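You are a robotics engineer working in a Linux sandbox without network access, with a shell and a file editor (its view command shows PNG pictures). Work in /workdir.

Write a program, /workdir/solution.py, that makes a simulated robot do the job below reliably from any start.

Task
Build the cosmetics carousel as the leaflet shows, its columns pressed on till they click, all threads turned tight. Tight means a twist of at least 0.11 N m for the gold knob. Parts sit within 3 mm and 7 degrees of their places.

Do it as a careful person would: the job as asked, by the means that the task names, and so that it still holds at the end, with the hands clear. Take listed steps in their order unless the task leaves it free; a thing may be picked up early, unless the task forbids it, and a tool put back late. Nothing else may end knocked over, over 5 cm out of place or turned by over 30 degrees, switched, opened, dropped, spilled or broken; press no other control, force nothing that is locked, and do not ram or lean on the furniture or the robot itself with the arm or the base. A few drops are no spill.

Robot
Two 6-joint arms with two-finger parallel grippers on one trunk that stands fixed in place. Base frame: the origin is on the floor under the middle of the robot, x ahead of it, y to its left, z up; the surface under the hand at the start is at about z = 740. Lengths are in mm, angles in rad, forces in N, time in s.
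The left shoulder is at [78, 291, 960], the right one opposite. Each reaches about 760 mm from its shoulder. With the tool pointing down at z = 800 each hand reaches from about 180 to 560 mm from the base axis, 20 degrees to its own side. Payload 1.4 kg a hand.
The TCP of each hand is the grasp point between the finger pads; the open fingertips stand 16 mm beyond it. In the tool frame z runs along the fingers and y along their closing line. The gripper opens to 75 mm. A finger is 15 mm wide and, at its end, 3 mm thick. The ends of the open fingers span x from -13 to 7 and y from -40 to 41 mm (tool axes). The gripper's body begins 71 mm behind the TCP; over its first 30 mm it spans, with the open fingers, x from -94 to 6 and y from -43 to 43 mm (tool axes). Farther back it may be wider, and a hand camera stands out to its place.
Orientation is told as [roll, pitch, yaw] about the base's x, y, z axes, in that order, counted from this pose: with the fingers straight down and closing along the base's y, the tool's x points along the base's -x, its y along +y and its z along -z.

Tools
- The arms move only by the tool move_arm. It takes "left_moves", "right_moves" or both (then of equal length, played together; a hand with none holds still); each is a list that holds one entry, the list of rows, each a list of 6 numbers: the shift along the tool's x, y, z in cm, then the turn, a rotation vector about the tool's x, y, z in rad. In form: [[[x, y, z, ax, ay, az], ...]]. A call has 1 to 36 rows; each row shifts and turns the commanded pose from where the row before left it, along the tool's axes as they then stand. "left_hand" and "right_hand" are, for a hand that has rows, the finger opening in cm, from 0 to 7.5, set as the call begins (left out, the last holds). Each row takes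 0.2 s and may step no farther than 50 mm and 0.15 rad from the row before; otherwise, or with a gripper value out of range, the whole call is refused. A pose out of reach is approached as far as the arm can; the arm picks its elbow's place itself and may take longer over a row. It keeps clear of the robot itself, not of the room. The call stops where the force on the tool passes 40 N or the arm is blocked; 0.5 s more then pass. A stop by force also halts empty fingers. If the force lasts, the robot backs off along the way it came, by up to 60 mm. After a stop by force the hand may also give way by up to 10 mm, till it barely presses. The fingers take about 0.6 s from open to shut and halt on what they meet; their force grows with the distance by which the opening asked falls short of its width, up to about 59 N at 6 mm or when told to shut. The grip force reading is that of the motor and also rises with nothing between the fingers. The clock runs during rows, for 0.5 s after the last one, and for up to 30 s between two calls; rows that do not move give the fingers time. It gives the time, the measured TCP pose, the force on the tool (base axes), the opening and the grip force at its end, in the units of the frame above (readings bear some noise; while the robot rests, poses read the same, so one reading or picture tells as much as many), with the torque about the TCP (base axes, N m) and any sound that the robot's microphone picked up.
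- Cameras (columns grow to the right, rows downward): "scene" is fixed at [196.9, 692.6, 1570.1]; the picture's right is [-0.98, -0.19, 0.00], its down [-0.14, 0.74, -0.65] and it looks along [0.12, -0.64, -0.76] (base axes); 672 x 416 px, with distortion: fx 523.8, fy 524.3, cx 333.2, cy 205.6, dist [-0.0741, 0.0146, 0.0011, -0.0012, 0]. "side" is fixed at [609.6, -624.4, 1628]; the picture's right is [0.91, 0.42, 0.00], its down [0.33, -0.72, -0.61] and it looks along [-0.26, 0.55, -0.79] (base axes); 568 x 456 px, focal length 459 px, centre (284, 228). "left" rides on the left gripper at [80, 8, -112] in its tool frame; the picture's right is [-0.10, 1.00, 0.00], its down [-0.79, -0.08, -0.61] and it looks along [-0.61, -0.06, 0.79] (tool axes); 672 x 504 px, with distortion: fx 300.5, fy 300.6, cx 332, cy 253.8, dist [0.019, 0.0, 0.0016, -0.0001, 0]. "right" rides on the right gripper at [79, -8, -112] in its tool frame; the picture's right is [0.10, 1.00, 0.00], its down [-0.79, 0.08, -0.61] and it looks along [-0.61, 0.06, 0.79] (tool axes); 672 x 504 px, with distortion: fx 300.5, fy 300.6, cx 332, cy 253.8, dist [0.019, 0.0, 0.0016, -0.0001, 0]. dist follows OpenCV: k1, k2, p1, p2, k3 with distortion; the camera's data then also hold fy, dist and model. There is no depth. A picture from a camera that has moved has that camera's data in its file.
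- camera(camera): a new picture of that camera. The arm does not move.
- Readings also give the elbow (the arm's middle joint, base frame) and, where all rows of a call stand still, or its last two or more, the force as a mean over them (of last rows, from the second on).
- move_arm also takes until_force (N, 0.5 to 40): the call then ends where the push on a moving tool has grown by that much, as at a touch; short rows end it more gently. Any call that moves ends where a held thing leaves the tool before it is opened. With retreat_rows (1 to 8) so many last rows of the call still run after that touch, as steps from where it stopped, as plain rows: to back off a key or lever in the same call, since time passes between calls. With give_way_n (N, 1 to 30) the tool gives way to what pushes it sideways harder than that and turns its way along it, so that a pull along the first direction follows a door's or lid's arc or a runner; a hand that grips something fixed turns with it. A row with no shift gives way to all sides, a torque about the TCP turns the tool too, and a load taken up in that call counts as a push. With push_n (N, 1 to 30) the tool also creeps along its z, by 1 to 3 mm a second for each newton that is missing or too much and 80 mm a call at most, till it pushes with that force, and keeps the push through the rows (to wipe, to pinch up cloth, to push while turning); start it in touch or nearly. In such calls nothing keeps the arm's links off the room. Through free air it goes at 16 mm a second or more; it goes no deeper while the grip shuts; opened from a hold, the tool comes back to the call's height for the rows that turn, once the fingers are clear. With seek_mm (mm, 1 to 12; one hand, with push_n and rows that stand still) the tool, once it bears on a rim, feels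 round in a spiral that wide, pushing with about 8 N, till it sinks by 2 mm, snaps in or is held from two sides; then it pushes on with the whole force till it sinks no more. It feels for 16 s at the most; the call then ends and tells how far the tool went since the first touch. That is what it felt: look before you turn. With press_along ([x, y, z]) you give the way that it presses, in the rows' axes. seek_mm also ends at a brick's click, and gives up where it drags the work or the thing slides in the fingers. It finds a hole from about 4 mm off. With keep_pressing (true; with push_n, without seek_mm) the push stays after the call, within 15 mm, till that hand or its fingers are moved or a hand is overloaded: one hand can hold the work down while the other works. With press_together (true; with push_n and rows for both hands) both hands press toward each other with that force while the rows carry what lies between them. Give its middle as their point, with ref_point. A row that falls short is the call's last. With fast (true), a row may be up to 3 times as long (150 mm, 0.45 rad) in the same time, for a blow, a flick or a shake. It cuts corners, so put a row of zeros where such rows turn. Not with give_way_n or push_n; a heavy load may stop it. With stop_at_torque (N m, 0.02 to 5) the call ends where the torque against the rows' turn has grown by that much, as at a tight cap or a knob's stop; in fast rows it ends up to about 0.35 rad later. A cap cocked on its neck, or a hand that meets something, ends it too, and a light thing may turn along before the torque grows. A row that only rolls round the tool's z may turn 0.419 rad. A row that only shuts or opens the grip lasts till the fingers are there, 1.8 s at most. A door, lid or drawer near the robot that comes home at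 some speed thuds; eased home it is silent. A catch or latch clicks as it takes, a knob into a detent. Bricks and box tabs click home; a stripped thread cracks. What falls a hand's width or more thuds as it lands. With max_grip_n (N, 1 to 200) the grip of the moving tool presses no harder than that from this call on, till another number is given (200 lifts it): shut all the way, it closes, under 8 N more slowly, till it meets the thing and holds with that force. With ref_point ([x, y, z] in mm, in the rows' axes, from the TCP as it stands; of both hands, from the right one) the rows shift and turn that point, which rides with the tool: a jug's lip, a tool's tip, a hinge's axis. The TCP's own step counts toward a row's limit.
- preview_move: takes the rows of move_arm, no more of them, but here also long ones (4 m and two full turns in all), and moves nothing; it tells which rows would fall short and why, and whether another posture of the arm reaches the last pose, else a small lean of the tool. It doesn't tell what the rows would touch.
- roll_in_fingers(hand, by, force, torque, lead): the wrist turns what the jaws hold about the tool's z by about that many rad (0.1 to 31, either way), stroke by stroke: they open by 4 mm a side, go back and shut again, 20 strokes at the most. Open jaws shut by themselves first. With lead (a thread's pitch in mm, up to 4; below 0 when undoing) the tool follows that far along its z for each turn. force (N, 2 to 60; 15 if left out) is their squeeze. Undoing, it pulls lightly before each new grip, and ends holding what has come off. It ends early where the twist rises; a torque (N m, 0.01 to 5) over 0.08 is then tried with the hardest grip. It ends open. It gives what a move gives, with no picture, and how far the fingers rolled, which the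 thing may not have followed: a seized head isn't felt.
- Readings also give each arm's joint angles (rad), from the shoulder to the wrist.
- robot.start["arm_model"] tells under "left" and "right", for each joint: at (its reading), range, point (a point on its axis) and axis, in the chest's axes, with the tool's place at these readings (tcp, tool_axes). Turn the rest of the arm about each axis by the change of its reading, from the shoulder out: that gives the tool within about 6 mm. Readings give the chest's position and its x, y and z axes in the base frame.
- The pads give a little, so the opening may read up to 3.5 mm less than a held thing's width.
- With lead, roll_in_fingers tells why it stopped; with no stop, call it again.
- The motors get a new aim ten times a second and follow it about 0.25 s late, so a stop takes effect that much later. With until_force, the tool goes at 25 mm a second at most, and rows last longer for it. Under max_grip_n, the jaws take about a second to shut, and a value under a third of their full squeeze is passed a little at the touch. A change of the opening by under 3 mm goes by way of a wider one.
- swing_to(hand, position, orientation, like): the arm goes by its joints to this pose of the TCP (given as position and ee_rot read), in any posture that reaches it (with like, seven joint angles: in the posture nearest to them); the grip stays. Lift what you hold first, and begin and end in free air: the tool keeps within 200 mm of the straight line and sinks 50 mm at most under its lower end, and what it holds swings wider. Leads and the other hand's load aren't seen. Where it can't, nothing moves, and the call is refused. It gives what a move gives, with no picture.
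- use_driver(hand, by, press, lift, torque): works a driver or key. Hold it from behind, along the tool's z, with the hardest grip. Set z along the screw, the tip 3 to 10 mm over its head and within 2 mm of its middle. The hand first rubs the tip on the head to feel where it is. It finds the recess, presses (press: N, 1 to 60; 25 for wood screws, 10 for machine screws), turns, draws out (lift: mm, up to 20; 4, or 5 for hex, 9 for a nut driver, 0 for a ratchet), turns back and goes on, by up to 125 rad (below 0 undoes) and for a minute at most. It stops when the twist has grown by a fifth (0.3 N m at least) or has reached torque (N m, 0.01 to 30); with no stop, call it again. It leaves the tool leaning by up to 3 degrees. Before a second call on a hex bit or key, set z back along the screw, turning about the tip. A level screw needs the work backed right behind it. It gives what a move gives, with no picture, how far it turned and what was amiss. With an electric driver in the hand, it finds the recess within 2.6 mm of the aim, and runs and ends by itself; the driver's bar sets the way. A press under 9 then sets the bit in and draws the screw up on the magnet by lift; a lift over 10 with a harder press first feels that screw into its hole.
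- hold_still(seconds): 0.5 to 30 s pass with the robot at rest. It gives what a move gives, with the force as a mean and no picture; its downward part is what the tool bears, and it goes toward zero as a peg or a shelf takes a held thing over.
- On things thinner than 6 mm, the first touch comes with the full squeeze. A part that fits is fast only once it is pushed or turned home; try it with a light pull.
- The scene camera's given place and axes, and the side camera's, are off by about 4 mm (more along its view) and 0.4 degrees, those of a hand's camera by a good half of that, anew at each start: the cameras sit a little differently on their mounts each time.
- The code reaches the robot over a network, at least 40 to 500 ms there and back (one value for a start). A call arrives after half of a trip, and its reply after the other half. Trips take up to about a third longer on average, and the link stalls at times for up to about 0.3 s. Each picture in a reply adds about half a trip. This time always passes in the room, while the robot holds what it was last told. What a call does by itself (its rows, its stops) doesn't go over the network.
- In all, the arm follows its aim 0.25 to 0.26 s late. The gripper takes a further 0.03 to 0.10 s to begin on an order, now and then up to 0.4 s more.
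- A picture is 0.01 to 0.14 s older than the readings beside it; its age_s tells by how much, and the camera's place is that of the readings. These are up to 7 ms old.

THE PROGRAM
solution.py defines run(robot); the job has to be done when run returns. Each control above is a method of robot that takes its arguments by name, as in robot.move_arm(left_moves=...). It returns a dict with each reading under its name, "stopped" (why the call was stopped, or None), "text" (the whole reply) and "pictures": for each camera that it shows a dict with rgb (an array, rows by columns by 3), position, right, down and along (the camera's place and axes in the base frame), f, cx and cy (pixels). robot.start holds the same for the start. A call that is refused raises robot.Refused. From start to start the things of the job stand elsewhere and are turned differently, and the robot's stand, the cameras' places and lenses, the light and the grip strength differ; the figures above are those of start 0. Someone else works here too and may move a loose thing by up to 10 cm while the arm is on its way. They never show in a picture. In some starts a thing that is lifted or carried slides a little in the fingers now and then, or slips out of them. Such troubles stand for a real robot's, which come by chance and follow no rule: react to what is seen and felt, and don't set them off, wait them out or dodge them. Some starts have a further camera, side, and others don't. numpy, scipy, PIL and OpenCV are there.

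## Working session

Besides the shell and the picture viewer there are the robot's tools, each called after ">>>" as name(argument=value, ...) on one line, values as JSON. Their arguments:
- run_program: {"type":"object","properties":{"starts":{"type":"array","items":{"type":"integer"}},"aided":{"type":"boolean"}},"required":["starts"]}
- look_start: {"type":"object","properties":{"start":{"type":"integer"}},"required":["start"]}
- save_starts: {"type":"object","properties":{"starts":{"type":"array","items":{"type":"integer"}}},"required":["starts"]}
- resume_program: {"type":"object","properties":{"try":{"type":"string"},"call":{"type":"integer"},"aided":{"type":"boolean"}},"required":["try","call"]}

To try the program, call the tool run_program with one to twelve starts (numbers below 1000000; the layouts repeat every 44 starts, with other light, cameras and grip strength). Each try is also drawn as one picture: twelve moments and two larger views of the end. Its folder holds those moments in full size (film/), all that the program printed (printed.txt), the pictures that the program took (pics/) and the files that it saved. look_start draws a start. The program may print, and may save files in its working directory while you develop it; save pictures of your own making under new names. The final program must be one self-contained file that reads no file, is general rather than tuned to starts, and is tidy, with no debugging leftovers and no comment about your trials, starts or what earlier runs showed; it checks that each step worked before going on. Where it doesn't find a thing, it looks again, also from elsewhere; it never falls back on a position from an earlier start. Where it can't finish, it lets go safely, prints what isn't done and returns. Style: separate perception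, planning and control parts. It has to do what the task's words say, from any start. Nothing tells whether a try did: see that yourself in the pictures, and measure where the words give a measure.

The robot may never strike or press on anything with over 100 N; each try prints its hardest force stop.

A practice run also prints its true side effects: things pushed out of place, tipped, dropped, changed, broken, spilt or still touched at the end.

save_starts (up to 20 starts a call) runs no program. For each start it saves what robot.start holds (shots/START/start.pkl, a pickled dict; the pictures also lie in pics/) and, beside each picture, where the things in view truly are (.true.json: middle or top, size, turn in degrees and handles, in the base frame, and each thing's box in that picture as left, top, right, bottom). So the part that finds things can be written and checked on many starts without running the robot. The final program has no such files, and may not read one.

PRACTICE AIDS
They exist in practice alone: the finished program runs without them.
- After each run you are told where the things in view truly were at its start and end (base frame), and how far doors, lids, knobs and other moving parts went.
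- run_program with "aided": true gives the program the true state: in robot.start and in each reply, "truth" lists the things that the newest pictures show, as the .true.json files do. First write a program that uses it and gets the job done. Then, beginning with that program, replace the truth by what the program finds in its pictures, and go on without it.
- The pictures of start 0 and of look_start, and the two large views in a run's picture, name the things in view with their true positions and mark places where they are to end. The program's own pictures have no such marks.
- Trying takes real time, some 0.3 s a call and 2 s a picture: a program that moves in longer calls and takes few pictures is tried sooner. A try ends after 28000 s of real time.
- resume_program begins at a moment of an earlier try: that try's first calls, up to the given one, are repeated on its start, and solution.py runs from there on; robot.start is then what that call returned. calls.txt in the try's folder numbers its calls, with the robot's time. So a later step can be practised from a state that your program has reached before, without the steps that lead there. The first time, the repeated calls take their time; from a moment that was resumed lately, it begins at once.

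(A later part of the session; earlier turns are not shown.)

```bash
cd /workdir; cat dev/src/e_planning.py
```

```text
# ======================================================================================
# Planning
# ======================================================================================

LEAFLET_GAP, LEAFLET_SLOPE, WALL_GAP = 35.0, 1.0, 170.0  # how the room closes in beyond the mat
BRUSH = 1.5  # how far a plan may take the fingertips into the mat or the table
BACK_OFF = 45.0  # how far the open hand stands back from a grip
HEEDED = 30.0  # things farther off than this are no concern
REGRIP_COST = 6.0
STROKE_STEP = 0.1


def opening(width):
    """How far the fingers open for a thing of this width."""
    return min(75.0, width + (17 if width > 40 else 13))


def symmetries(kind):
    return turn(Z, np.arange(0, 2 * np.pi - 0.01, kind.period or np.pi / 12))


def grips(kind):
    """The ways to hold a kind of part: each a width, tool poses in the part's axes, and a drawback."""
    height, width, _ = kind.hold
    all_round = pointing(0, np.radians(np.arange(-180, 180, 7.5))) @ shift(-PAD)
    from_above = all_round[all_round[:, 2, 2] < -0.3]
    ways = [(width, rise(height) @ (all_round if kind in (*COLUMNS, KNOB) else from_above), 0)]
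    if kind in COLUMNS:
        ways += [(width, rise(0.6 * height) @ all_round, 0.2), (width, rise(6) @ all_round, 1)]
    if kind in DIVIDERS:
        ways.append((width, shift([kind.shape.corners[:, 0].min() + 14, 0, height + 2]) @ from_above, 0.5))
    if kind is SHORT_COLUMN:
        end_to_end = shift(kind.shape.centre) @ turn(X, [[QUARTER], [-QUARTER]]) @ all_round
        ways.append((49, end_to_end.reshape(-1, 4, 4), 1))
    return ways


def behind(centres, radii, eyes, points):
    """For each eye, which of the points any of the balls hides."""
    rays, offsets = eyes[:, None] - points, centres - points[:, None]
    along = np.einsum("epi,pbi->epb", unit(rays), offsets)
    return np.any((along > 0) & (along < norm(rays)[..., None]) & (norm(offsets) ** 2 - along ** 2 < radii ** 2), axis=-1)


def shortest_way(costs, start, goal):
    """The nodes along the cheapest way through a table of costs; None if there is no way."""
    total, before = dijkstra(np.where(np.isfinite(costs), costs + 1e-6, 0), indices=start, return_predecessors=True)
    if np.isinf(total[goal]):
        return None
    way = [goal]
    while way[0] != start:
        way.insert(0, before[way[0]])
    return way


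@dataclass
class Transfer:
    """How to pick a thing up, and where to set it down for a new grip if it can't go straight home."""
    side: str
    grip: np.ndarray
    width: float
    skew: float = 0.0  # by how much the hand comes askew; the thing turns square as the fingers close
    stopover: np.ndarray = None

    def tool(self, pose):
        """The tool's pose for taking the thing at this pose."""
        tool = pose @ self.grip
        return spun(tool, placed(tool, [PAD])[..., 0, :], self.skew) if self.skew else tool

    @property
    def span(self):
        return self.width + 38 * abs(self.skew)


class Planner:
    """Chooses grips, postures and routes. It moves nothing."""

    def __init__(self, scene):
        self.scene = scene
        self.ghosts = []
        self.shunned = {side: [] for side in SIDES}  # poses of the tool at which something went wrong

    @contextmanager
    def imagining(self, poses, ghosts=()):
        """Lets plans be made as if things had other poses, or further bodies stood there."""
        actual = {thing: thing.pose for thing in poses}
        for thing in poses:
            thing.pose = poses[thing]
        self.ghosts = list(ghosts)
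        yield
        self.ghosts = []
        for thing in poses:
            thing.pose = actual[thing]

    def azimuth(self, side, point):
        return np.arctan2(*(point - origin(self.scene.linkages[side].base))[1::-1])

    def posture(self, side, radius, inward, height, heading=0.0, tilt=0.15):
        """A posture told from the arm's own base, with angles counted toward the robot's middle."""
        linkage, sense = self.scene.arms[side].nominal, -SIDES[side]
        over_base = shift([*origin(linkage.base)[:2], height]) @ turn(Z, sense * inward)
        return linkage.solve(over_base @ shift([radius, 0, 0]) @ pointing(sense * heading, tilt))

    def parked(self, side):
        return self.posture(side, 250, -0.5, 1030)

    def overlook(self, side, spot, heading):
        """A posture well above everything from which the hand's camera has a spot of the table before it."""
        linkage = self.scene.arms[side].nominal
        for tilt in np.arange(0.1, 1.2, 0.1):
            turned = pointing(self.azimuth(side, spot) + heading, tilt)
            q = linkage.solve(shift(spot) @ turned @ shift([30, 0, -190 / np.cos(tilt) - 30 * np.tan(tilt)]))
            if joint_room(q) > 0.1:
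                return q
        return self.parked(side)

    def room(self, centres, radii, ignore=()):
        """How far each ball stays from the table, the leaflets, the wall and the things."""
        mat, mat_pose = self.scene.mat
        height = centres[..., 2] - TABLE_TOP
        short = mat.corners[:, 0].max() - (centres - origin(mat_pose)) @ mat_pose[:3, 0]
        leaflet = (short + LEAFLET_GAP) * np.sin(LEAFLET_SLOPE) + height * np.cos(LEAFLET_SLOPE)
        room = np.min([height + BRUSH, leaflet, short + WALL_GAP], axis=0)
        for shape, pose in self.scene.bodies(but=ignore) + self.ghosts + [(mat, rise(-BRUSH) @ mat_pose)]:
            corners, margin = placed(pose, shape.corners), (radii + HEEDED)[..., None]
            near = np.all((centres > corners.min(axis=0) - margin) & (centres < corners.max(axis=0) + margin), -1)
            if near.any():
                room[near] = np.minimum(room[near], shape.distance(placed(inverse(pose), centres[near])))
        return np.minimum(room - radii, HEEDED)

    def clearance(self, side, q, gap, load=None, ignore=(), other_q=None, berth=10):
        """How far each ball of an arm stays from everything, from a berth round the other arm, and from
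        where the robot would stop it as too near itself."""
        centres, radii = robot_balls(self.scene.linkages[side], q, gap, load)
        room = self.room(centres, radii, [*ignore, self.scene.held(side)])
        other = self.scene.arms[OTHER[side]]
        others, other_radii = robot_balls(other.nominal, other.q if other_q is None else other_q, other.gap)
        apart = (cdist(centres.reshape(-1, 3), others) - other_radii).min(axis=1).reshape(room.shape)
        as_read = robot_balls(self.scene.arms[side].nominal, q, gap, load)[0]
        return np.min([room, apart - radii - berth, PLATFORM.distance(as_read) - radii - 5 * (radii < 15)], axis=0)

    def strain(self, side, tools, gap, load=None, ignore=()):
        """How awkward each pose of the tool is; infinite where the arm can't take it."""
        strain = np.full(tools.shape[:-2], np.inf)
        able = tools[..., 2, 2] < -0.2
        q = self.scene.linkages[side].solve(tools[able])
        able[able] = within = joint_room(q) > 0.04
        if within.any():
            q = q[within]
            room = self.clearance(side, q, gap, load, ignore, self.parked(OTHER[side]))
            cost = (np.arccos(-tools[able][:, 2, 2].clip(-1, 1)) / 0.7) ** 2 + 0.15 * norm(q[:, 4:]) ** 2
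            cost += np.exp(-joint_room(q) / 0.15) + 6 * np.exp((JOINT_LOW[2] - q[:, 2]) / 0.22)
            cost += 0.15 * np.exp(-np.maximum(room, 0) / 6).sum(axis=1)
            strain[able] = np.where(room.min(axis=1) > -0.5, cost, np.inf)
        return strain

    def handling(self, side, thing, tools, width, lift):
        """How awkward it is to take or leave the thing with each pose of the tool."""
        cost = self.strain(side, tools, opening(width), ignore=[thing])
        for station, gap in ((tools, width), (tools @ rise(-BACK_OFF), opening(width)), (rise(lift) @ tools, width)):
            able = np.isfinite(cost)
            cost[able] += 0.2 * self.strain(side, station[able], gap, ignore=[thing])
        for tool in self.shunned[side]:
            cost += 4 * np.exp(-np.sum(((tools - tool) / [0.5, 0.5, 0.5, 80]) ** 2, axis=(-2, -1)))
        return cost

    def options(self, thing, places, lift, skew=0.0):
        """The cost of each kind of grip at each place, and those grips as they suit the first place."""
        costs, transfers = [], []
        for side, (width, poses, drawback) in itertools.product(SIDES, grips(thing.kind)):
            every = Transfer(side, symmetries(thing.kind) @ poses[:, None], width, skew * (width < 30))
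            cost = self.handling(side, thing, every.tool(places[:, None, None]), every.span, lift)
            costs.append(cost.min(axis=2) + drawback + 4 * abs(skew))
            transfers += [replace(every, grip=alike[best]) for alike, best in zip(every.grip, cost[0].argmin(axis=1))]
        return np.hstack(costs), transfers

    def pickings(self, thing, lift):
        """The cost of each kind of grip on the thing where it is, and those grips."""
        skews = (0, 0.35, -0.35, 0.7, -0.7, 1, -1) if thing.kind in COLUMNS else (0,)
        costs, transfers = zip(*(self.options(thing, thing.pose[None], lift, skew) for skew in skews))
        costs = np.vstack(costs)
        return costs.min(axis=0), [transfers[best][i] for i, best in enumerate(costs.argmin(axis=0))]

    def stopovers(self, thing):
        """Poses in which the thing could rest on free parts of the mat."""
        mat, mat_pose = self.scene.mat
        size = thing.shape.size
        half_x, half_y = mat.corners.max(axis=0)[:2] - 0.5 * size - 15
        spots = placed(mat_pose, np.transpose(grid(np.linspace(-half_x, half_x, 21),
                                                   np.linspace(-half_y, half_y, 45), [MAT_TOP + 3])))
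        free = np.min([shape.distance(placed(inverse(pose) @ rise([0, 25]), spots))
                       for shape, pose in self.scene.bodies(but=[thing]) + self.ghosts], axis=(0, 1)) - size
        chosen = []
        while len(chosen) < 8 and free.max() > 4:
            chosen.append(spots[free.argmax()] - 3 * UP)
            free[norm(spots - chosen[-1]) < 90] = 0
        tips = (0, 90, 180) if thing.kind in (*COLUMNS, KNOB) else (0,)
        rests = np.concatenate([resting(range(0, 360 if tip == 90 or thing.kind in DIVIDERS else 90, 30), [tip]) for tip in tips])
        return (shift(np.reshape(chosen, (-1, 1, 3))) @ grounded(thing.shape, rests)).reshape(-1, 4, 4)

    def transfer(self, thing, goals, lift):
        """The first step of the best way to bring the thing to one of the goals; None if there is none."""
        costs, transfers = self.pickings(thing, lift)
        places, costs = [thing.pose, goals[0]], np.array([costs, self.options(thing, goals, lift)[0].min(axis=0)])
        if costs.sum(axis=0).min() > (8 if thing.kind in DIVIDERS else 2) * REGRIP_COST:
            places = np.r_[places, self.stopovers(thing)]
            costs = np.r_[costs, self.options(thing, places, 25)[0][2:]]
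        hops = np.array([(cost + costs).min(axis=1) for cost in costs]) + REGRIP_COST
        way = shortest_way(hops, 0, 1)
        if way is None:
            return None
        best = transfers[np.argmin(costs[0] + costs[way[1]])]
        return replace(best, stopover=places[way[1]] if len(way) > 2 else None)

    def in_the_way(self, thing, tower):
        """Whether a tower that is yet to be built would cover the thing, or make it hard to take."""
        apart = norm(placed(inverse(tower[1]) @ thing.pose, thing.shape.corners)[:, :2]).min()
        with self.imagining({}, [tower]):
            later = self.pickings(thing, 25)[0].min()
        return apart < tower[0].corners[:, 0].max() + 7 or later > self.pickings(thing, 25)[0].min() + REGRIP_COST

    def aside(self, thing, tower):
        """A transfer to where the thing is out of the tower's way and handy to take; None if there is none."""
        now, transfers = self.pickings(thing, 25)
        with self.imagining({}, [tower]):
            places = np.r_[[thing.pose], self.stopovers(thing)]
            there = self.options(thing, places, 25)[0]
        costs = (now + there).min(axis=1) + there.min(axis=1) + REGRIP_COST * lean_of(places)
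        costs[0] = np.inf
        if np.isinf(costs.min()):
            return None
        return replace(transfers[np.argmin(now + there[costs.argmin()])], stopover=places[costs.argmin()])

    def turning(self, thing, goals, lift, carousel):
        """The first part of a turn of the carousel that makes the thing's goals on it much easier to
        reach, and a grip on the carousel's top part to do that with; None if there is none."""
        top, centre = carousel[0], origin(carousel[0].pose)
        width, holds, _ = grips(top.kind)[0]
        holds = np.concatenate(symmetries(top.kind)[:, None] @ holds)
        sides = [side for side in SIDES if side != thing.holder]
        taking = None if thing.holder else self.pickings(thing, lift)[0]

        def turned(angle):
            return self.imagining({part: spun(part.pose, centre, angle) for part in carousel})

        def reaching(angle):
            with turned(angle):
                if thing.holder:
                    return self.leavings(thing, spun(goals, centre, angle), lift)[0].min()
                leaving = self.options(thing, spun(goals, centre, angle), lift)[0]
                return min((taking + leaving).min(), 3 * (leaving.min() + REGRIP_COST))

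        def holding(angle):
            with turned(angle):
                return np.array([self.handling(side, top, top.pose @ holds, width, 0) for side in sides])

        if reaching(0) < 1.3 * REGRIP_COST:
            return None
        whole = min(np.arange(-7, 8) * 0.42, key=lambda angle: reaching(angle) + abs(angle) + 2 * bool(angle))
        for angle in whole / np.arange(1, 5) if whole and np.isfinite(reaching(whole)) else ():
            costs = holding(0) + holding(angle / 2) + holding(angle)
            if costs.min() < 8 * REGRIP_COST:
                side, hold = np.unravel_index(costs.argmin(), costs.shape)
                return angle, Transfer(sides[side], holds[hold], width)
        return None

    def screwing(self, knob, dividers):
        """How one hand holds the carousel by a divider while the other strokes the knob round as far as
        it can: that divider, the hold on it, and the stroke as the tool's poses about the knob's head.
        None if there is no way."""
        head, best, best_score = placed(knob.pose, [KNOB.hold[0] * UP])[0], None, -np.inf
        outer_corner = shift(TALL_DIVIDER.shape.corners.max(axis=0) * [1, 0, 1] - [9, 0, 18])
        pinches = outer_corner @ pointing(np.pi, np.radians(np.arange(35, 70, 4))) @ shift(-PAD)
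        pinches = np.concatenate(symmetries(TALL_DIVIDER)[:, None] @ pinches)
        for side, other in OTHER.items():
            headings = self.azimuth(side, head) + STROKE_STEP * np.arange(16, -17, -1)
            tilts = np.radians(np.arange(0, 76, 7.5))
            turns = pointing(headings, tilts[:, None]) @ shift(-MID_PAD)
            q = self.scene.linkages[side].solve(shift(head) @ turns)
            able = (joint_room(q) > 0.15) & (q[..., 2] > 0.7)
            for divider in dividers:
                costs = self.handling(other, divider, divider.pose @ pinches, TALL_DIVIDER.hold[1], 0)
                for pinch, cost in zip(pinches[np.isfinite(costs)], costs[np.isfinite(costs)]):
                    free, holding = able.copy(), self.scene.linkages[other].solve(divider.pose @ pinch)
                    free[able] = self.clearance(side, q[able], opening(KNOB.hold[1]), None, [knob], holding).min(1) > 3
                    for tilt, row, free_row in zip(tilts, turns, free):
                        stretches = np.cumsum(~free_row)
                        stroke = row[free_row & (stretches == np.bincount(stretches, free_row).argmax())]
                        score = np.log(len(stroke) + 1) - 0.5 * tilt ** 2 - 0.02 * cost
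                        if len(stroke) > 6 and score > best_score:
                            best, best_score = (divider, Transfer(other, pinch, TALL_DIVIDER.hold[1]), stroke), score
        return best

    def leavings(self, thing, goals, lift):
        """The cost of leaving a held thing, as it sits in the fingers, in each way at each goal; and those poses."""
        poses = np.array(goals)[:, None] @ symmetries(thing.kind)
        width = self.scene.arms[thing.holder].gap + 2
        tools = poses @ inverse(thing.pose)
        return np.minimum(self.handling(thing.holder, thing, rise(3) @ tools, width, lift - 3),
                          self.strain(thing.holder, rise(lift) @ tools, width) + 30), poses

    def placing(self, thing, goals, lift):
        """The best of the goals for a held thing, and its index."""
        cost, poses = self.leavings(thing, goals, lift)
        best = np.unravel_index(cost.argmin(), cost.shape)
        return (poses[best], best[0]) if np.isfinite(cost[best]) else (None, None)

    def straight(self, side, q, by):
        """Postures that shift the tool along a straight line, as far as it reaches."""
        linkage = self.scene.linkages[side]
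        line = linkage.solve(shift(np.linspace(0, 1, 7)[:, None] * by) @ linkage.tool(q))
        return np.r_[[q], line[1:][np.cumprod(joint_room(line[1:]) > 0.02) > 0]]

    def route(self, side, goal, gap, sidesteps=(0,)):
        """Postures that lead the arm and what it holds to the goal, clear of everything; or None."""
        linkage, start = self.scene.linkages[side], self.scene.arms[side].q
        load = self.scene.held(side)
        nodes = [start, goal, self.parked(side)]
        detours = np.transpose(grid([0, -60, -150], sidesteps, [0, 35, 80, 150, 240]))[1:]
        for tool in linkage.tool(np.array([start, goal])):
            nodes.extend(linkage.solve(shift(placed(turn(Z, self.azimuth(side, origin(tool))), detours)) @ tool))
        nodes = np.array(nodes[:2] + [q for q in nodes[2:] if joint_room(q) > 0.04])
        tightest = min(0.0, self.clearance(side, nodes[:2], gap, load).min() - 1)
        lengths = cdist(*[nodes * [500, 500, 450, 250, 180, 100]] * 2)
        costs, checked = lengths + 60, set()
        while way := shortest_way(costs, 0, 1):
            unchecked = set(itertools.pairwise(way)) - checked
            if not unchecked:
                return nodes[way[1:]]
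            for a, b in unchecked:
                postures = np.linspace(nodes[a], nodes[b], int(lengths[a, b] / 15) + 3)
                room = self.clearance(side, postures, gap, load).min(axis=1)
                crowding = 25 * lengths[a, b] * np.mean((1 - room / HEEDED) ** 3)
                costs[a, b] += crowding if room.min() > tightest else np.inf
            checked |= unchecked
        return self.route(side, goal, gap, (0, -110, 110)) if len(sidesteps) == 1 else None

    def viewpoint(self, view, points, turns, near, used=(), along=np.zeros(3)):
        """A posture from which the hand that took this view would see the points well: with one of the
        tool's turns, not far from the posture near, away from eyes already used, and looking along a
        given line if it can. None if none does."""
        side, arm, linkage = view.side, self.scene.arms[view.side], self.scene.linkages[view.side]
        load, middle = self.scene.held(side), points.mean(axis=0)
        mask = view.beside_fingers.copy()
        if load:
            view.cover(mask, placed(linkage.tool(view.q) @ load.pose, load.shape.corners))
        mask = cv2.blur(mask, (41, 41), borderType=cv2.BORDER_CONSTANT)
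        across, down, distance = grid([-0.75, -0.4, 0, 0.4, 0.75], [-0.55, -0.3, 0], [170, 220, 280, 360, 460])
        sights = unit(np.c_[across, down, np.ones(len(down))]) * distance[:, None]
        tools = (shift(middle) @ turns[:, None] @ shift(-placed(linkage.mount, sights))).reshape(-1, 4, 4)
        q = linkage.solve(tools)
        q = q[joint_room(q) > 0.06]
        q = q[self.clearance(side, q, arm.gap, load, berth=45).min(axis=1, initial=HEEDED) > 18]
        if not len(q):
            return None
        cameras, other = linkage.camera(q), self.scene.arms[OTHER[side]]
        eyes = origin(cameras)
        shown = sample(mask, view.project(placed(view.pose @ inverse(cameras), points)))
        shown *= ~behind(*robot_balls(self.scene.linkages[other.side], other.q, other.gap), eyes, points)
        cost = norm(eyes - middle) / 300 + 0.35 * norm(q - near) - 1.5 * np.abs(unit(eyes - middle) @ along)
        for eye in used:
            cost += 1.5 * np.exp(-(norm(unit(eyes - middle) - unit(eye - middle)) / 0.3) ** 2)
        best = np.argsort(cost - 3 * shown.mean(axis=1))[:60]
        for i, (shape, pose) in itertools.product(best, self.scene.bodies(but=[load])):
            if shape.distance(placed(inverse(pose), [middle]))[0] > 5:
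                local = placed(inverse(pose), np.r_[[eyes[i]], points])
                shown[i] *= ~shape.hides(local[0], local[1:])
        if not load:
            cost[best] += 2 * (self.clearance(side, np.linspace(arm.q, q[best], 8)[2:], arm.gap).min(axis=(0, 2)) < 5)
        return q[min(best, key=lambda i: cost[i] - 3 * shown[i].mean())]

    def last_turns(self, side, carried, goal, girth):
        """How the shoulder's lift and the wrist alone must turn to bring a pose that the tool carries
        to the goal. girth tells how much its turn about the upright counts."""
        arm, linkage = self.scene.arms[side], self.scene.linkages[side]
        joints, weight = [1, 3, 4, 5], np.array([1, 1, 1, 10, 10, girth])
        change = np.zeros(6)
        for _ in range(3):
            pose = linkage.tool(arm.q + change, arm.slack) @ carried
            rows = linkage.jacobian(arm.q + change, origin(pose))[:, joints] * weight[:, None]
            miss = twist_between(pose, goal) * weight
            change[joints] += np.linalg.solve(rows.T @ rows + 25 * np.eye(4), rows.T @ miss - 25 * change[joints])
        return change
```

```bash
cd /workdir; cat dev/src/c_parts.py; cat dev/mock.py dev/ed.py
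```

```text
# ======================================================================================
# The parts' model
# ======================================================================================

TABLE_TOP = 740.0
MAT_TOP = TABLE_TOP + 8


class Shape:
    """A rigid body as samples of its edges, for seeing it, and as solids, for keeping clear of it.

    An edge sample holds its point, its direction, the normals of the two faces that meet there,
    its weight, and whether the first face is always the brighter side.
    """

    def __init__(self, colour=None):
        self.colour = colour
        self.edges = np.zeros((0, 14))
        self.boxes, self.tubes = [], []

    def line(self, start, end, face, other_face, count, weight=1.0, bright=False, copies=1):
        """Adds a straight edge, and copies of it spread evenly round the z axis."""
        start, end = np.array(start, float), np.array(end, float)
        points = start + np.outer((np.arange(count) + 1) / (count + 1), end - start)
        vectors = unit(np.array([end - start, face, other_face], float))
        for pose in turn(Z, np.arange(copies) * 2 * np.pi / copies):
            rest = np.r_[placed(pose, vectors).ravel(), weight / count, bright]
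            self.edges = np.r_[self.edges, np.c_[placed(pose, points), np.tile(rest, (count, 1))]]
        return self

    def turned(self, profile, sides, weight=1.0, bright=False):
        """Adds the edges of a square or round body. Its profile of (radius, height) points runs
        with the material on the left."""
        points = np.insert(np.array(profile, float), 1, 0, axis=1)
        faces = unit(np.cross([0, 1, 0], np.diff(points, axis=0)))
        to_corner = np.outer(points[:, 0] * np.tan(np.pi / sides), [0, 1, 0])
        count, share = (5, 1.0) if sides == 4 else (1, 6 / sides)
        for i in range(1, len(faces)):
            if np.cross(faces[i], faces[i - 1])[1] > 0:
                upper, lower = sorted(faces[i - 1:i + 1], key=lambda face: -face[2])
                self.line(points[i] - to_corner[i], points[i] + to_corner[i], upper, lower, count,
                          weight * share * (1 if upper[2] > 0.1 else 0.5),
                          bright and upper[2] > 0.9, sides)
        corners = points + to_corner
        for i, face in enumerate(faces):
            height = points[i + 1, 2] - points[i, 2]
            if height > 7:
                beside = placed(turn(Z, 2 * np.pi / sides), [face])[0]
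                self.line(corners[i], corners[i + 1], face, beside, int(2 + height / 7),
                          weight * min(1.5, height / 20), copies=sides)
        return self

    def box(self, half_x, half_y, low, high, at=(0, 0)):
        self.boxes.append(np.array([[*at, (low + high) / 2], [half_x, half_y, (high - low) / 2]]))
        return self

    def tube(self, inner, outer, low, high):
        self.tubes.append((inner, outer, low, high))
        return self

    def join(self, other, pose):
        """Adds another shape that stands square to this one; if it is round, on the same axis."""
        vectors = other.edges[:, 3:12].reshape(-1, 3) @ pose[:3, :3].T
        edges = np.c_[placed(pose, other.edges[:, :3]), vectors.reshape(-1, 9), other.edges[:, 12:]]
        self.edges = np.r_[self.edges, edges]
        self.boxes += [np.array([placed(pose, [centre])[0], np.abs(pose[:3, :3]) @ half])
                       for centre, half in other.boxes]
        self.tubes += [(inner, outer, low + pose[2, 3], high + pose[2, 3])
                       for inner, outer, low, high in other.tubes]
        return self

    def hulls(self, inset=0.0):
        """The corner points of each solid."""
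        signs = np.transpose(grid([-1, 1], [-1, 1], [-1, 1]))
        hulls = [centre + signs * np.maximum(half - inset, 0) for centre, half in self.boxes]
        for _, outer, low, high in self.tubes:
            angle, z = grid(np.arange(12) * np.pi / 6, [low + inset, high - inset])
            hulls.append(np.c_[(outer - inset) * np.cos(angle), (outer - inset) * np.sin(angle), z])
        return hulls

    def done(self):
        self.corners = np.vstack(self.hulls())
        self.centre = (self.corners.min(axis=0) + self.corners.max(axis=0)) / 2
        self.size = norm(self.corners - self.centre).max()
        self.inside = np.vstack([hull.mean(axis=0) + scale * (hull - hull.mean(axis=0))
                                 for hull in self.hulls(1.5) for scale in (1, 0.6)])
        return self

    def distance(self, points):
        """How far points lie from the body; negative inside it."""
        beyond = [np.abs(points - centre) - half for centre, half in self.boxes]
        radius, z = norm(points[..., :2]), points[..., 2]
        for inner, outer, low, high in self.tubes:
            beyond.append(np.stack([np.maximum(radius - outer, (inner or -outer) - radius),
                                    np.maximum(z - high, low - z)], axis=-1))
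        return np.min([norm(np.maximum(b, 0)) + np.minimum(b.max(axis=-1), 0) for b in beyond], axis=0)

    def hides(self, eye, points, skin=0.4):
        """Which of the points the body hides from the eye."""
        ray = eye - points
        ray[np.abs(ray) < 1e-9] = 1e-9
        hidden = np.zeros(len(points), bool)
        for centre, half in self.boxes:
            a, b = (centre - half + skin - points) / ray, (centre + half - skin - points) / ray
            hidden |= (np.maximum(np.minimum(a, b).max(axis=1), 0)
                       < np.minimum(np.maximum(a, b).min(axis=1), 1))
        nearest = -np.sum(points[:, :2] * ray[:, :2], axis=1) / np.sum(ray[:, :2] ** 2, axis=1)
        for inner, outer, low, high in self.tubes:
            a, b = (low + skin - points[:, 2]) / ray[:, 2], (high - skin - points[:, 2]) / ray[:, 2]
            enter, leave = np.maximum(np.minimum(a, b), 0), np.minimum(np.maximum(a, b), 1)
            first, last, least = (norm(points[:, :2] + t[:, None] * ray[:, :2])
                                  for t in (enter, leave, np.clip(nearest, enter, leave)))
            hidden |= (enter < leave) & (least < outer - skin) & (np.maximum(first, last) > inner + skin)
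        return hidden


def foot_shape():
    shape = Shape("grey").turned([(0, 0), (71.85, 0), (71.85, 10.1), (70.15, 11.8), (0, 11.8)], 64)
    shape.turned([(7.9, 16), (7.9, 34.2), (6.1, 36), (0, 36)], 20, weight=0.5)
    return shape.tube(0, 70.2, 0, 11.8).tube(0, 30, 11.8, 16).tube(0, 6.9, 16, 35).done()


def ring_shape():
    shape = Shape("black").turned([(9.3, 0), (29, 0), (29, 7.5), (28.5, 8), (9.3, 8)], 48)
    shape.turned([(29, 8), (9.4, 8), (9.4, 0)], 20, weight=0.4)
    return shape.tube(9.8, 28.5, 0, 8).done()


def add_peg(shape, low):
    shape.turned([(7, low), (7, low + 12), (5, low + 14), (0, low + 14)], 4,
                 weight=0.3 if shape.colour == "white" else 0.7)
    return shape.box(6.6, 6.6, low, low + 12.6)


def tray_shape(radius, grooves):
    inner = radius - 2.85
    shape = Shape("white").turned([(radius, 0.7), (radius, 14.9), (inner, 14.9), (inner, 3)], 64, bright=True)
    shape.turned([(0, 0.7), (radius - 0.2, 0.7), (radius - 0.2, 2)], 64, weight=0.4)
    shape.tube(0, radius - 0.2, 0, 3).tube(inner, radius - 0.2, 0, 14.9)
    shape.turned([(12, 14 if grooves else 3), (12, 18.9), (0, 18.9)], 4, bright=True).box(12, 12, 3, 19)
    if grooves:
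        shape.box(inner - 1, 5.4, 3, 14.7).box(5.4, inner - 1, 3, 14.7)
        for side in (1, -1):
            for y, facing, weight in ((5.5 * side, side, 0.7), (2.6 * side, -side, 0.2)):
                shape.line([14, y, 14.7], [radius - 5, y, 14.7], UP, [0, facing, 0], 6, weight,
                           bright=True, copies=4)
    return add_peg(shape, 19).done()


def plate_shape():
    shape = Shape("pink").turned([(52.1, 0.6), (52.1, 4.45), (0, 4.45)], 56).tube(0, 52, 0, 4.4)
    shape.turned([(0, 0.6), (51.9, 0.6), (51.9, 2)], 56, weight=0.5)
    shape.turned([(12, 4.45), (12, 19), (0, 19)], 4, weight=0.5).box(12, 12, 4, 19)
    shape.turned([(2.9, 19), (2.9, 30.3), (2.2, 31), (0, 31)], 16, weight=0.4).tube(0, 2.6, 19, 30.6)
    hole = Shape().turned([(9, 4.45), (7.7, 4.45), (7.7, 0)], 10, weight=0.3)
    for pose in turn(Z, (np.arange(8) + 0.5) * np.pi / 4):
        shape.join(hole, pose @ shift([36, 0, 0]))
    return shape.done()


def column_shape(height):
    shape = Shape("bamboo").turned([(0, 0), (10.9, 0), (10.9, height), (0, height)], 4)
    shape.turned([(7.5, 5), (7.5, 0), (10.9, 0)], 4, weight=0.6)
    return add_peg(shape.box(11, 11, 0, height), height).done()


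def knob_shape():
    head = [(10.3 + 3.1 * np.cos(a), 14.4 + 3.7 * np.sin(a)) for a in np.linspace(-QUARTER, 0, 4)]
    head += [(10.3 + 3.1 * np.cos(a), 22.8 + 2.1 * np.sin(a)) for a in np.linspace(0, QUARTER, 4)]
    shape = Shape("gold").turned([(7.5, 10.7), *head, (0, 24.9)], 40)
    shape.turned([(3.5, 0), (7.5, 0), (7.5, 10.7)], 24, weight=0.8)
    shape.line([3.4, -1, 0], [3.4, 1, 0], -UP, [-1, 0, 0], 1, 0.3, bright=True, copies=16)
    return shape.tube(0, 7.5, 0, 10.7).tube(0, 12.2, 12.2, 24).done()


def divider_shape(half_length, height):
    flat, side_height = half_length - 10, height - 10
    shape = Shape("pink").box(half_length, 2, 0, height - 7).box(half_length - 7, 2, side_height, height)
    shape.line([-flat, 2, height], [flat, 2, height], UP, [0, 1, 0], 14, 1.5, copies=2)
    shape.line([-half_length, 2, 0], [half_length, 2, 0], -UP, [0, 1, 0], 12, copies=2)
    shape.line([half_length, -2, 0], [half_length, 2, 0], -UP, [1, 0, 0], 2, 0.7, copies=2)
    for y in (2, -2):
        shape.line([half_length, y, 0], [half_length, y, side_height], [1, 0, 0], [0, y, 0], 6, copies=2)
        for pose in shift([flat, y, side_height]) @ turn(Y, [0.3, 0.8, 1.3]):
            shape.line(*placed(pose, [[-1, 0, 10], [1, 0, 10]]), pose[:3, 2], [0, y, 0], 1, 0.2, copies=2)
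    return shape.done()


def rack_shape(half_width):
    shape = Shape("pink bamboo").box(half_width, 64, 0, 14.2)
    for z, face, weight in ((14.2, UP, 1.5), (0, -UP, 0.5)):
        shape.line([half_width, -64, z], [half_width, 64, z], face, [1, 0, 0], 12, weight, copies=2)
        shape.line([-half_width, 64, z], [half_width, 64, z], face, [0, 1, 0], 8, weight, copies=2)
    return shape.done()


def fingers_shape(gap):
    """The outline of the two fingers as the hand's camera sees it, in the tool's axes."""
    shape = Shape("black").box(0.1, 0.1, 0, 0.1)
    ends = np.array([[(6.21, 1.77, 9.97), (6.26, 5.79, -12.94)], [(6.49, 7.15, -17.93), (6.59, 21.94, -53.6)],
                     [(5.62, 0.5, 12.14), (5.62, 1.5, 12.14)], [(-9.05, -0.98, 8.66), (-44.8, 0.81, -33.8)],
                     [(0.93, -0.84, 12.3), (-7.03, -0.72, 11.71)]]) + [0, gap / 2, 0]
    for side in (1, -1):
        lower, upper, tip, back, sole = ends * [1, side, 1]
        shape.line(*lower, [1, 0, 0], [0, side, 0.6], 10, 2).line(*upper, [1, 0, 0], [0, side, 0.6], 12, 2)
        shape.line(*tip, [1, 0, 0], UP, 1)
        if gap > 30:
            shape.line(*back, [0, -side, 0], [-0.8, 0, 0.6], 12, 2).line(*sole, [0, -side, 0], UP, 3)
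    return shape.done()


def resting(yaws, tips=(0,), rolls=(0,)):
    """Turns in which a part may be found."""
    yaw, tip, roll = grid(np.radians(yaws), np.radians(tips), np.radians(rolls))
    return turn(Z, yaw) @ turn(Y, tip) @ turn(Z, roll)


def lowest(shape, pose):
    return placed(pose, shape.corners)[..., 2].min(axis=-1)


def grounded(shape, turns):
    """Poses with these turns in which the shape's middle is over the origin and its lowest point at z = 0."""
    poses = turns @ shift(-shape.centre)
    return rise(-lowest(shape, poses)) @ poses


@dataclass(eq=False)
class Kind:
    """What is known of a kind of part beforehand."""
    name: str
    shape: Shape
    rests: np.ndarray  # turns in which it may be found
    blob: tuple  # from above: a height at which it fills a disc, that disc's radius, a radius beyond it
    hold: tuple  # at what height the fingers take it, how wide it is there, and its weight
    period: float = QUARTER  # the turn about its z that leaves it the same; 0 if it is round


AROUND = range(0, 360, 15)
COLUMN_RESTS = np.r_[resting(range(0, 90, 22), (0, 180)), resting(AROUND, (60, 80, 90, 100, 120))]
DIVIDER_RESTS = np.r_[resting(range(0, 180, 15)), resting(AROUND, (45, 70, 90), (90,))]
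TRAY_RESTS = resting(range(0, 90, 18))
KNOB_RESTS = np.r_[resting([0], (0, 180)), resting(AROUND[::2], (65, 90, 120, 150))]
RACK_RESTS = resting(range(0, 180, 10))

FOOT = Kind("foot", foot_shape(), resting([0]), (12, 66, 80), (28, 16, 2), 0)
RING = Kind("glide ring", ring_shape(), resting([0]), (6, 26, 36), (10.5, 58, 0.2), 0)
LARGE_TRAY = Kind("large tray", tray_shape(90, True), TRAY_RESTS, (10, 85, 98), (31, 14, 1.1))
MEDIUM_TRAY = Kind("medium tray", tray_shape(70, True), TRAY_RESTS, (10, 65, 78), (31, 14, 0.7))
SMALL_TRAY = Kind("small tray", tray_shape(52, False), TRAY_RESTS, (10, 48, 60), (31, 14, 0.4))
PLATE = Kind("brush plate", plate_shape(), resting(range(0, 90, 15)), (4, 49, 58), (16.5, 24, 0.4))
LONG_COLUMN = Kind("long column", column_shape(65), COLUMN_RESTS, (9, 9, 45), (55, 22, 0.2))
SHORT_COLUMN = Kind("short column", column_shape(35), COLUMN_RESTS, (9, 9, 35), (30, 22, 0.1))
KNOB = Kind("gold knob", knob_shape(), KNOB_RESTS, (12, 8, 28), (19, 27, 0.2), 0)
TALL_DIVIDER = Kind("tall divider", divider_shape(36.5, 57.7), DIVIDER_RESTS, (4, 24, 55), (45, 4, 0.2), np.pi)
LOW_DIVIDER = Kind("low divider", divider_shape(26.5, 33.7), DIVIDER_RESTS, (4, 14, 40), (25, 4, 0.1), np.pi)
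TALL_RACK = Kind("rack of the tall dividers", rack_shape(42.6), RACK_RESTS, (20, 50, 95), (), np.pi)
LOW_RACK = Kind("rack of the low dividers", rack_shape(32.6), RACK_RESTS, (16, 45, 85), (), np.pi)
DIVIDERS, COLUMNS = (TALL_DIVIDER, LOW_DIVIDER), (LONG_COLUMN, SHORT_COLUMN)
ASIDE = (RING, *DIVIDERS)  # parts that the next one is not fitted to

PLATFORM = Shape().box(165, 435, 775, 860, at=(-2, 0)).done()
for mount_y in (300, -300):
    PLATFORM.box(48, 48, 860, 1000, at=(60, mount_y))


exec(open('/workdir/dev/off.py').read())
import traceback
class Fake:
    class Refused(Exception):pass
    def __init__(s,st):
        s.start=st;a={k:Arm(s,k,[]) for k in SIDES};s.q={k:a[k].q for k in a};s.T={k:a[k].nominal.tool(a[k].q) for k in a};s.gap={k:75 for k in a};s.t=0;s.n=0;s.width=0;s.np=0
    def out(s):
        o=dict(stopped=None,clock=s.t,heard="snap")
        for k,q in s.q.items():
            T=Linkage(k).tool(q);g=-SIDES[k];o[k+'_position']=origin(T);o[k+'_ee_rot']=Rotation.from_matrix((T@inverse(pointing(0,0)))[:3,:3]).as_euler('xyz')
            o[k+'_joint angles']=[g*q[0],q[1],0,q[2],q[3],g*q[4]+QUARTER,g*q[5]];o[k+'_finger_gap']=s.gap[k];o[k+'_ft_force']=[0,0,0];o[k+'_wrist_torque']=[0,0,.2]
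        return o
    def move_arm(s,**kw):
        s.n+=1
        for k in SIDES:
            if k+'_hand' in kw:s.gap[k]=kw[k+'_hand']*10 or s.width
            for r in kw.get(k+'_moves',[[]])[0]:
                assert norm(np.array(r[:3]))<=5 and norm(np.array(r[3:]))<=.15,r
                s.T[k]=s.T[k]@twisted(np.eye(4),np.array(r)*np.repeat([10,1],3));a=Linkage(k).solve(s.T[k]);s.t+=.2
                if joint_room(a)<0:print('   aim beyond limits',k,a);continue
                arm=JOB.hands.arms[k];a=a-arm.bearing(a,arm.load*UP);f=arm.friction(a,np.ones(6))
                if not s.frozen:s.q[k]=np.clip(s.q[k],a-f,a+f)
        s.t+=.8;return s.out()
    frozen=False
def look(s,side):
    R.np+=1;s.views[side]=s.views.get(side) or s.scene.view(side,R.start['pictures'][side])
    for t in s.scene.things:t.seen=t.pose is not None;t.misses=0
    return s.views[side]
Hands.look=look
def survey(s):
    sc=s.scene;sc.mat=MAT
    for t,p in zip([t for t in sc.things if not t.base],POSES):
        if p is not None:sc.put(t,p,np.ones(6)*.01)
    for k in SIDES:s.arms[k].follow([([s.planner.parked(k)],.8)])
Hands.survey=survey
_t=Hands.clasp
def take(s,t,tr,*a):
    R.width=tr.width-1;OUT.append('@'*(t in s.scene.stack(JOB.foot))+''.join(w[0] for w in t.kind.name.split())+tr.side[0].upper()+'%.0f'%np.degrees(np.pi-lean_of(t.pose@tr.grip))+('>' if tr.stopover is not None else ''));return _t(s,t,tr,*a)
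Hands.clasp=take
def sw(s,hand,**k):s.T[hand]=Linkage(hand).tool(s.q[hand]);s.t+=1;s.n+=1;return s.out()
Fake.swing_to=sw
_p=Arm.press
def press(s,*a):R.frozen=True;_p(s,*a)
Arm.press=press
_r=Arm.relax
def relax(s):_r(s);R.frozen=False
Arm.relax=relax
_k=Hands.turn_knob
def tk(s,side,k,*a):k.pose=k.base.pose@rise(KNOB_SEAT);return _k(s,side,k,*a)
Hands.turn_knob=tk
_j=Job.__init__
def ji(s,r):_j(s,r);globals()['JOB']=s
Job.__init__=ji
exec(open('/workdir/dev/why.py').read())
for s in map(int,sys.argv[1:]):
    R=Fake(pickle.load(open(f'/workdir/shots/{s}/start.pkl','rb')));S=pickle.load(open(f'/workdir/dev/sur/{s}.sur','rb'));POSES=S['poses'];MAT=(Shape().box(*S['half'][:2],0,748).done(),S['mat']);OUT=[];t0=time.time()
    try:run(R)
    except Trouble as e:OUT.append(str(e))
    except Exception:traceback.print_exc()
    print(s,round(time.time()-t0),'cpu',round(R.t),'s',R.n,R.np,' '.join(OUT))
def sub(f,a,b,n=1):
    p='/workdir/dev/src/'+f if '/' not in f else f
    s=open(p).read()
    assert s.count(a)>=1,(f,a[:60],'missing')
    assert n==0 or s.count(a)==n,(f,a[:60],s.count(a))
    open(p,'w').write(s.replace(a,b))
def cut(f,a,b,new):
    p='/workdir/dev/src/'+f if '/' not in f else f
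    s=open(p).read();i=s.index(a);j=s.index(b,i+1) if b else len(s)
    open(p,'w').write(s[:i]+new+s[j:])
P,C,PL,CT,J,A='d_perception.py','c_parts.py','e_planning.py','f_control.py','g_job.py','b_arm.py'
```

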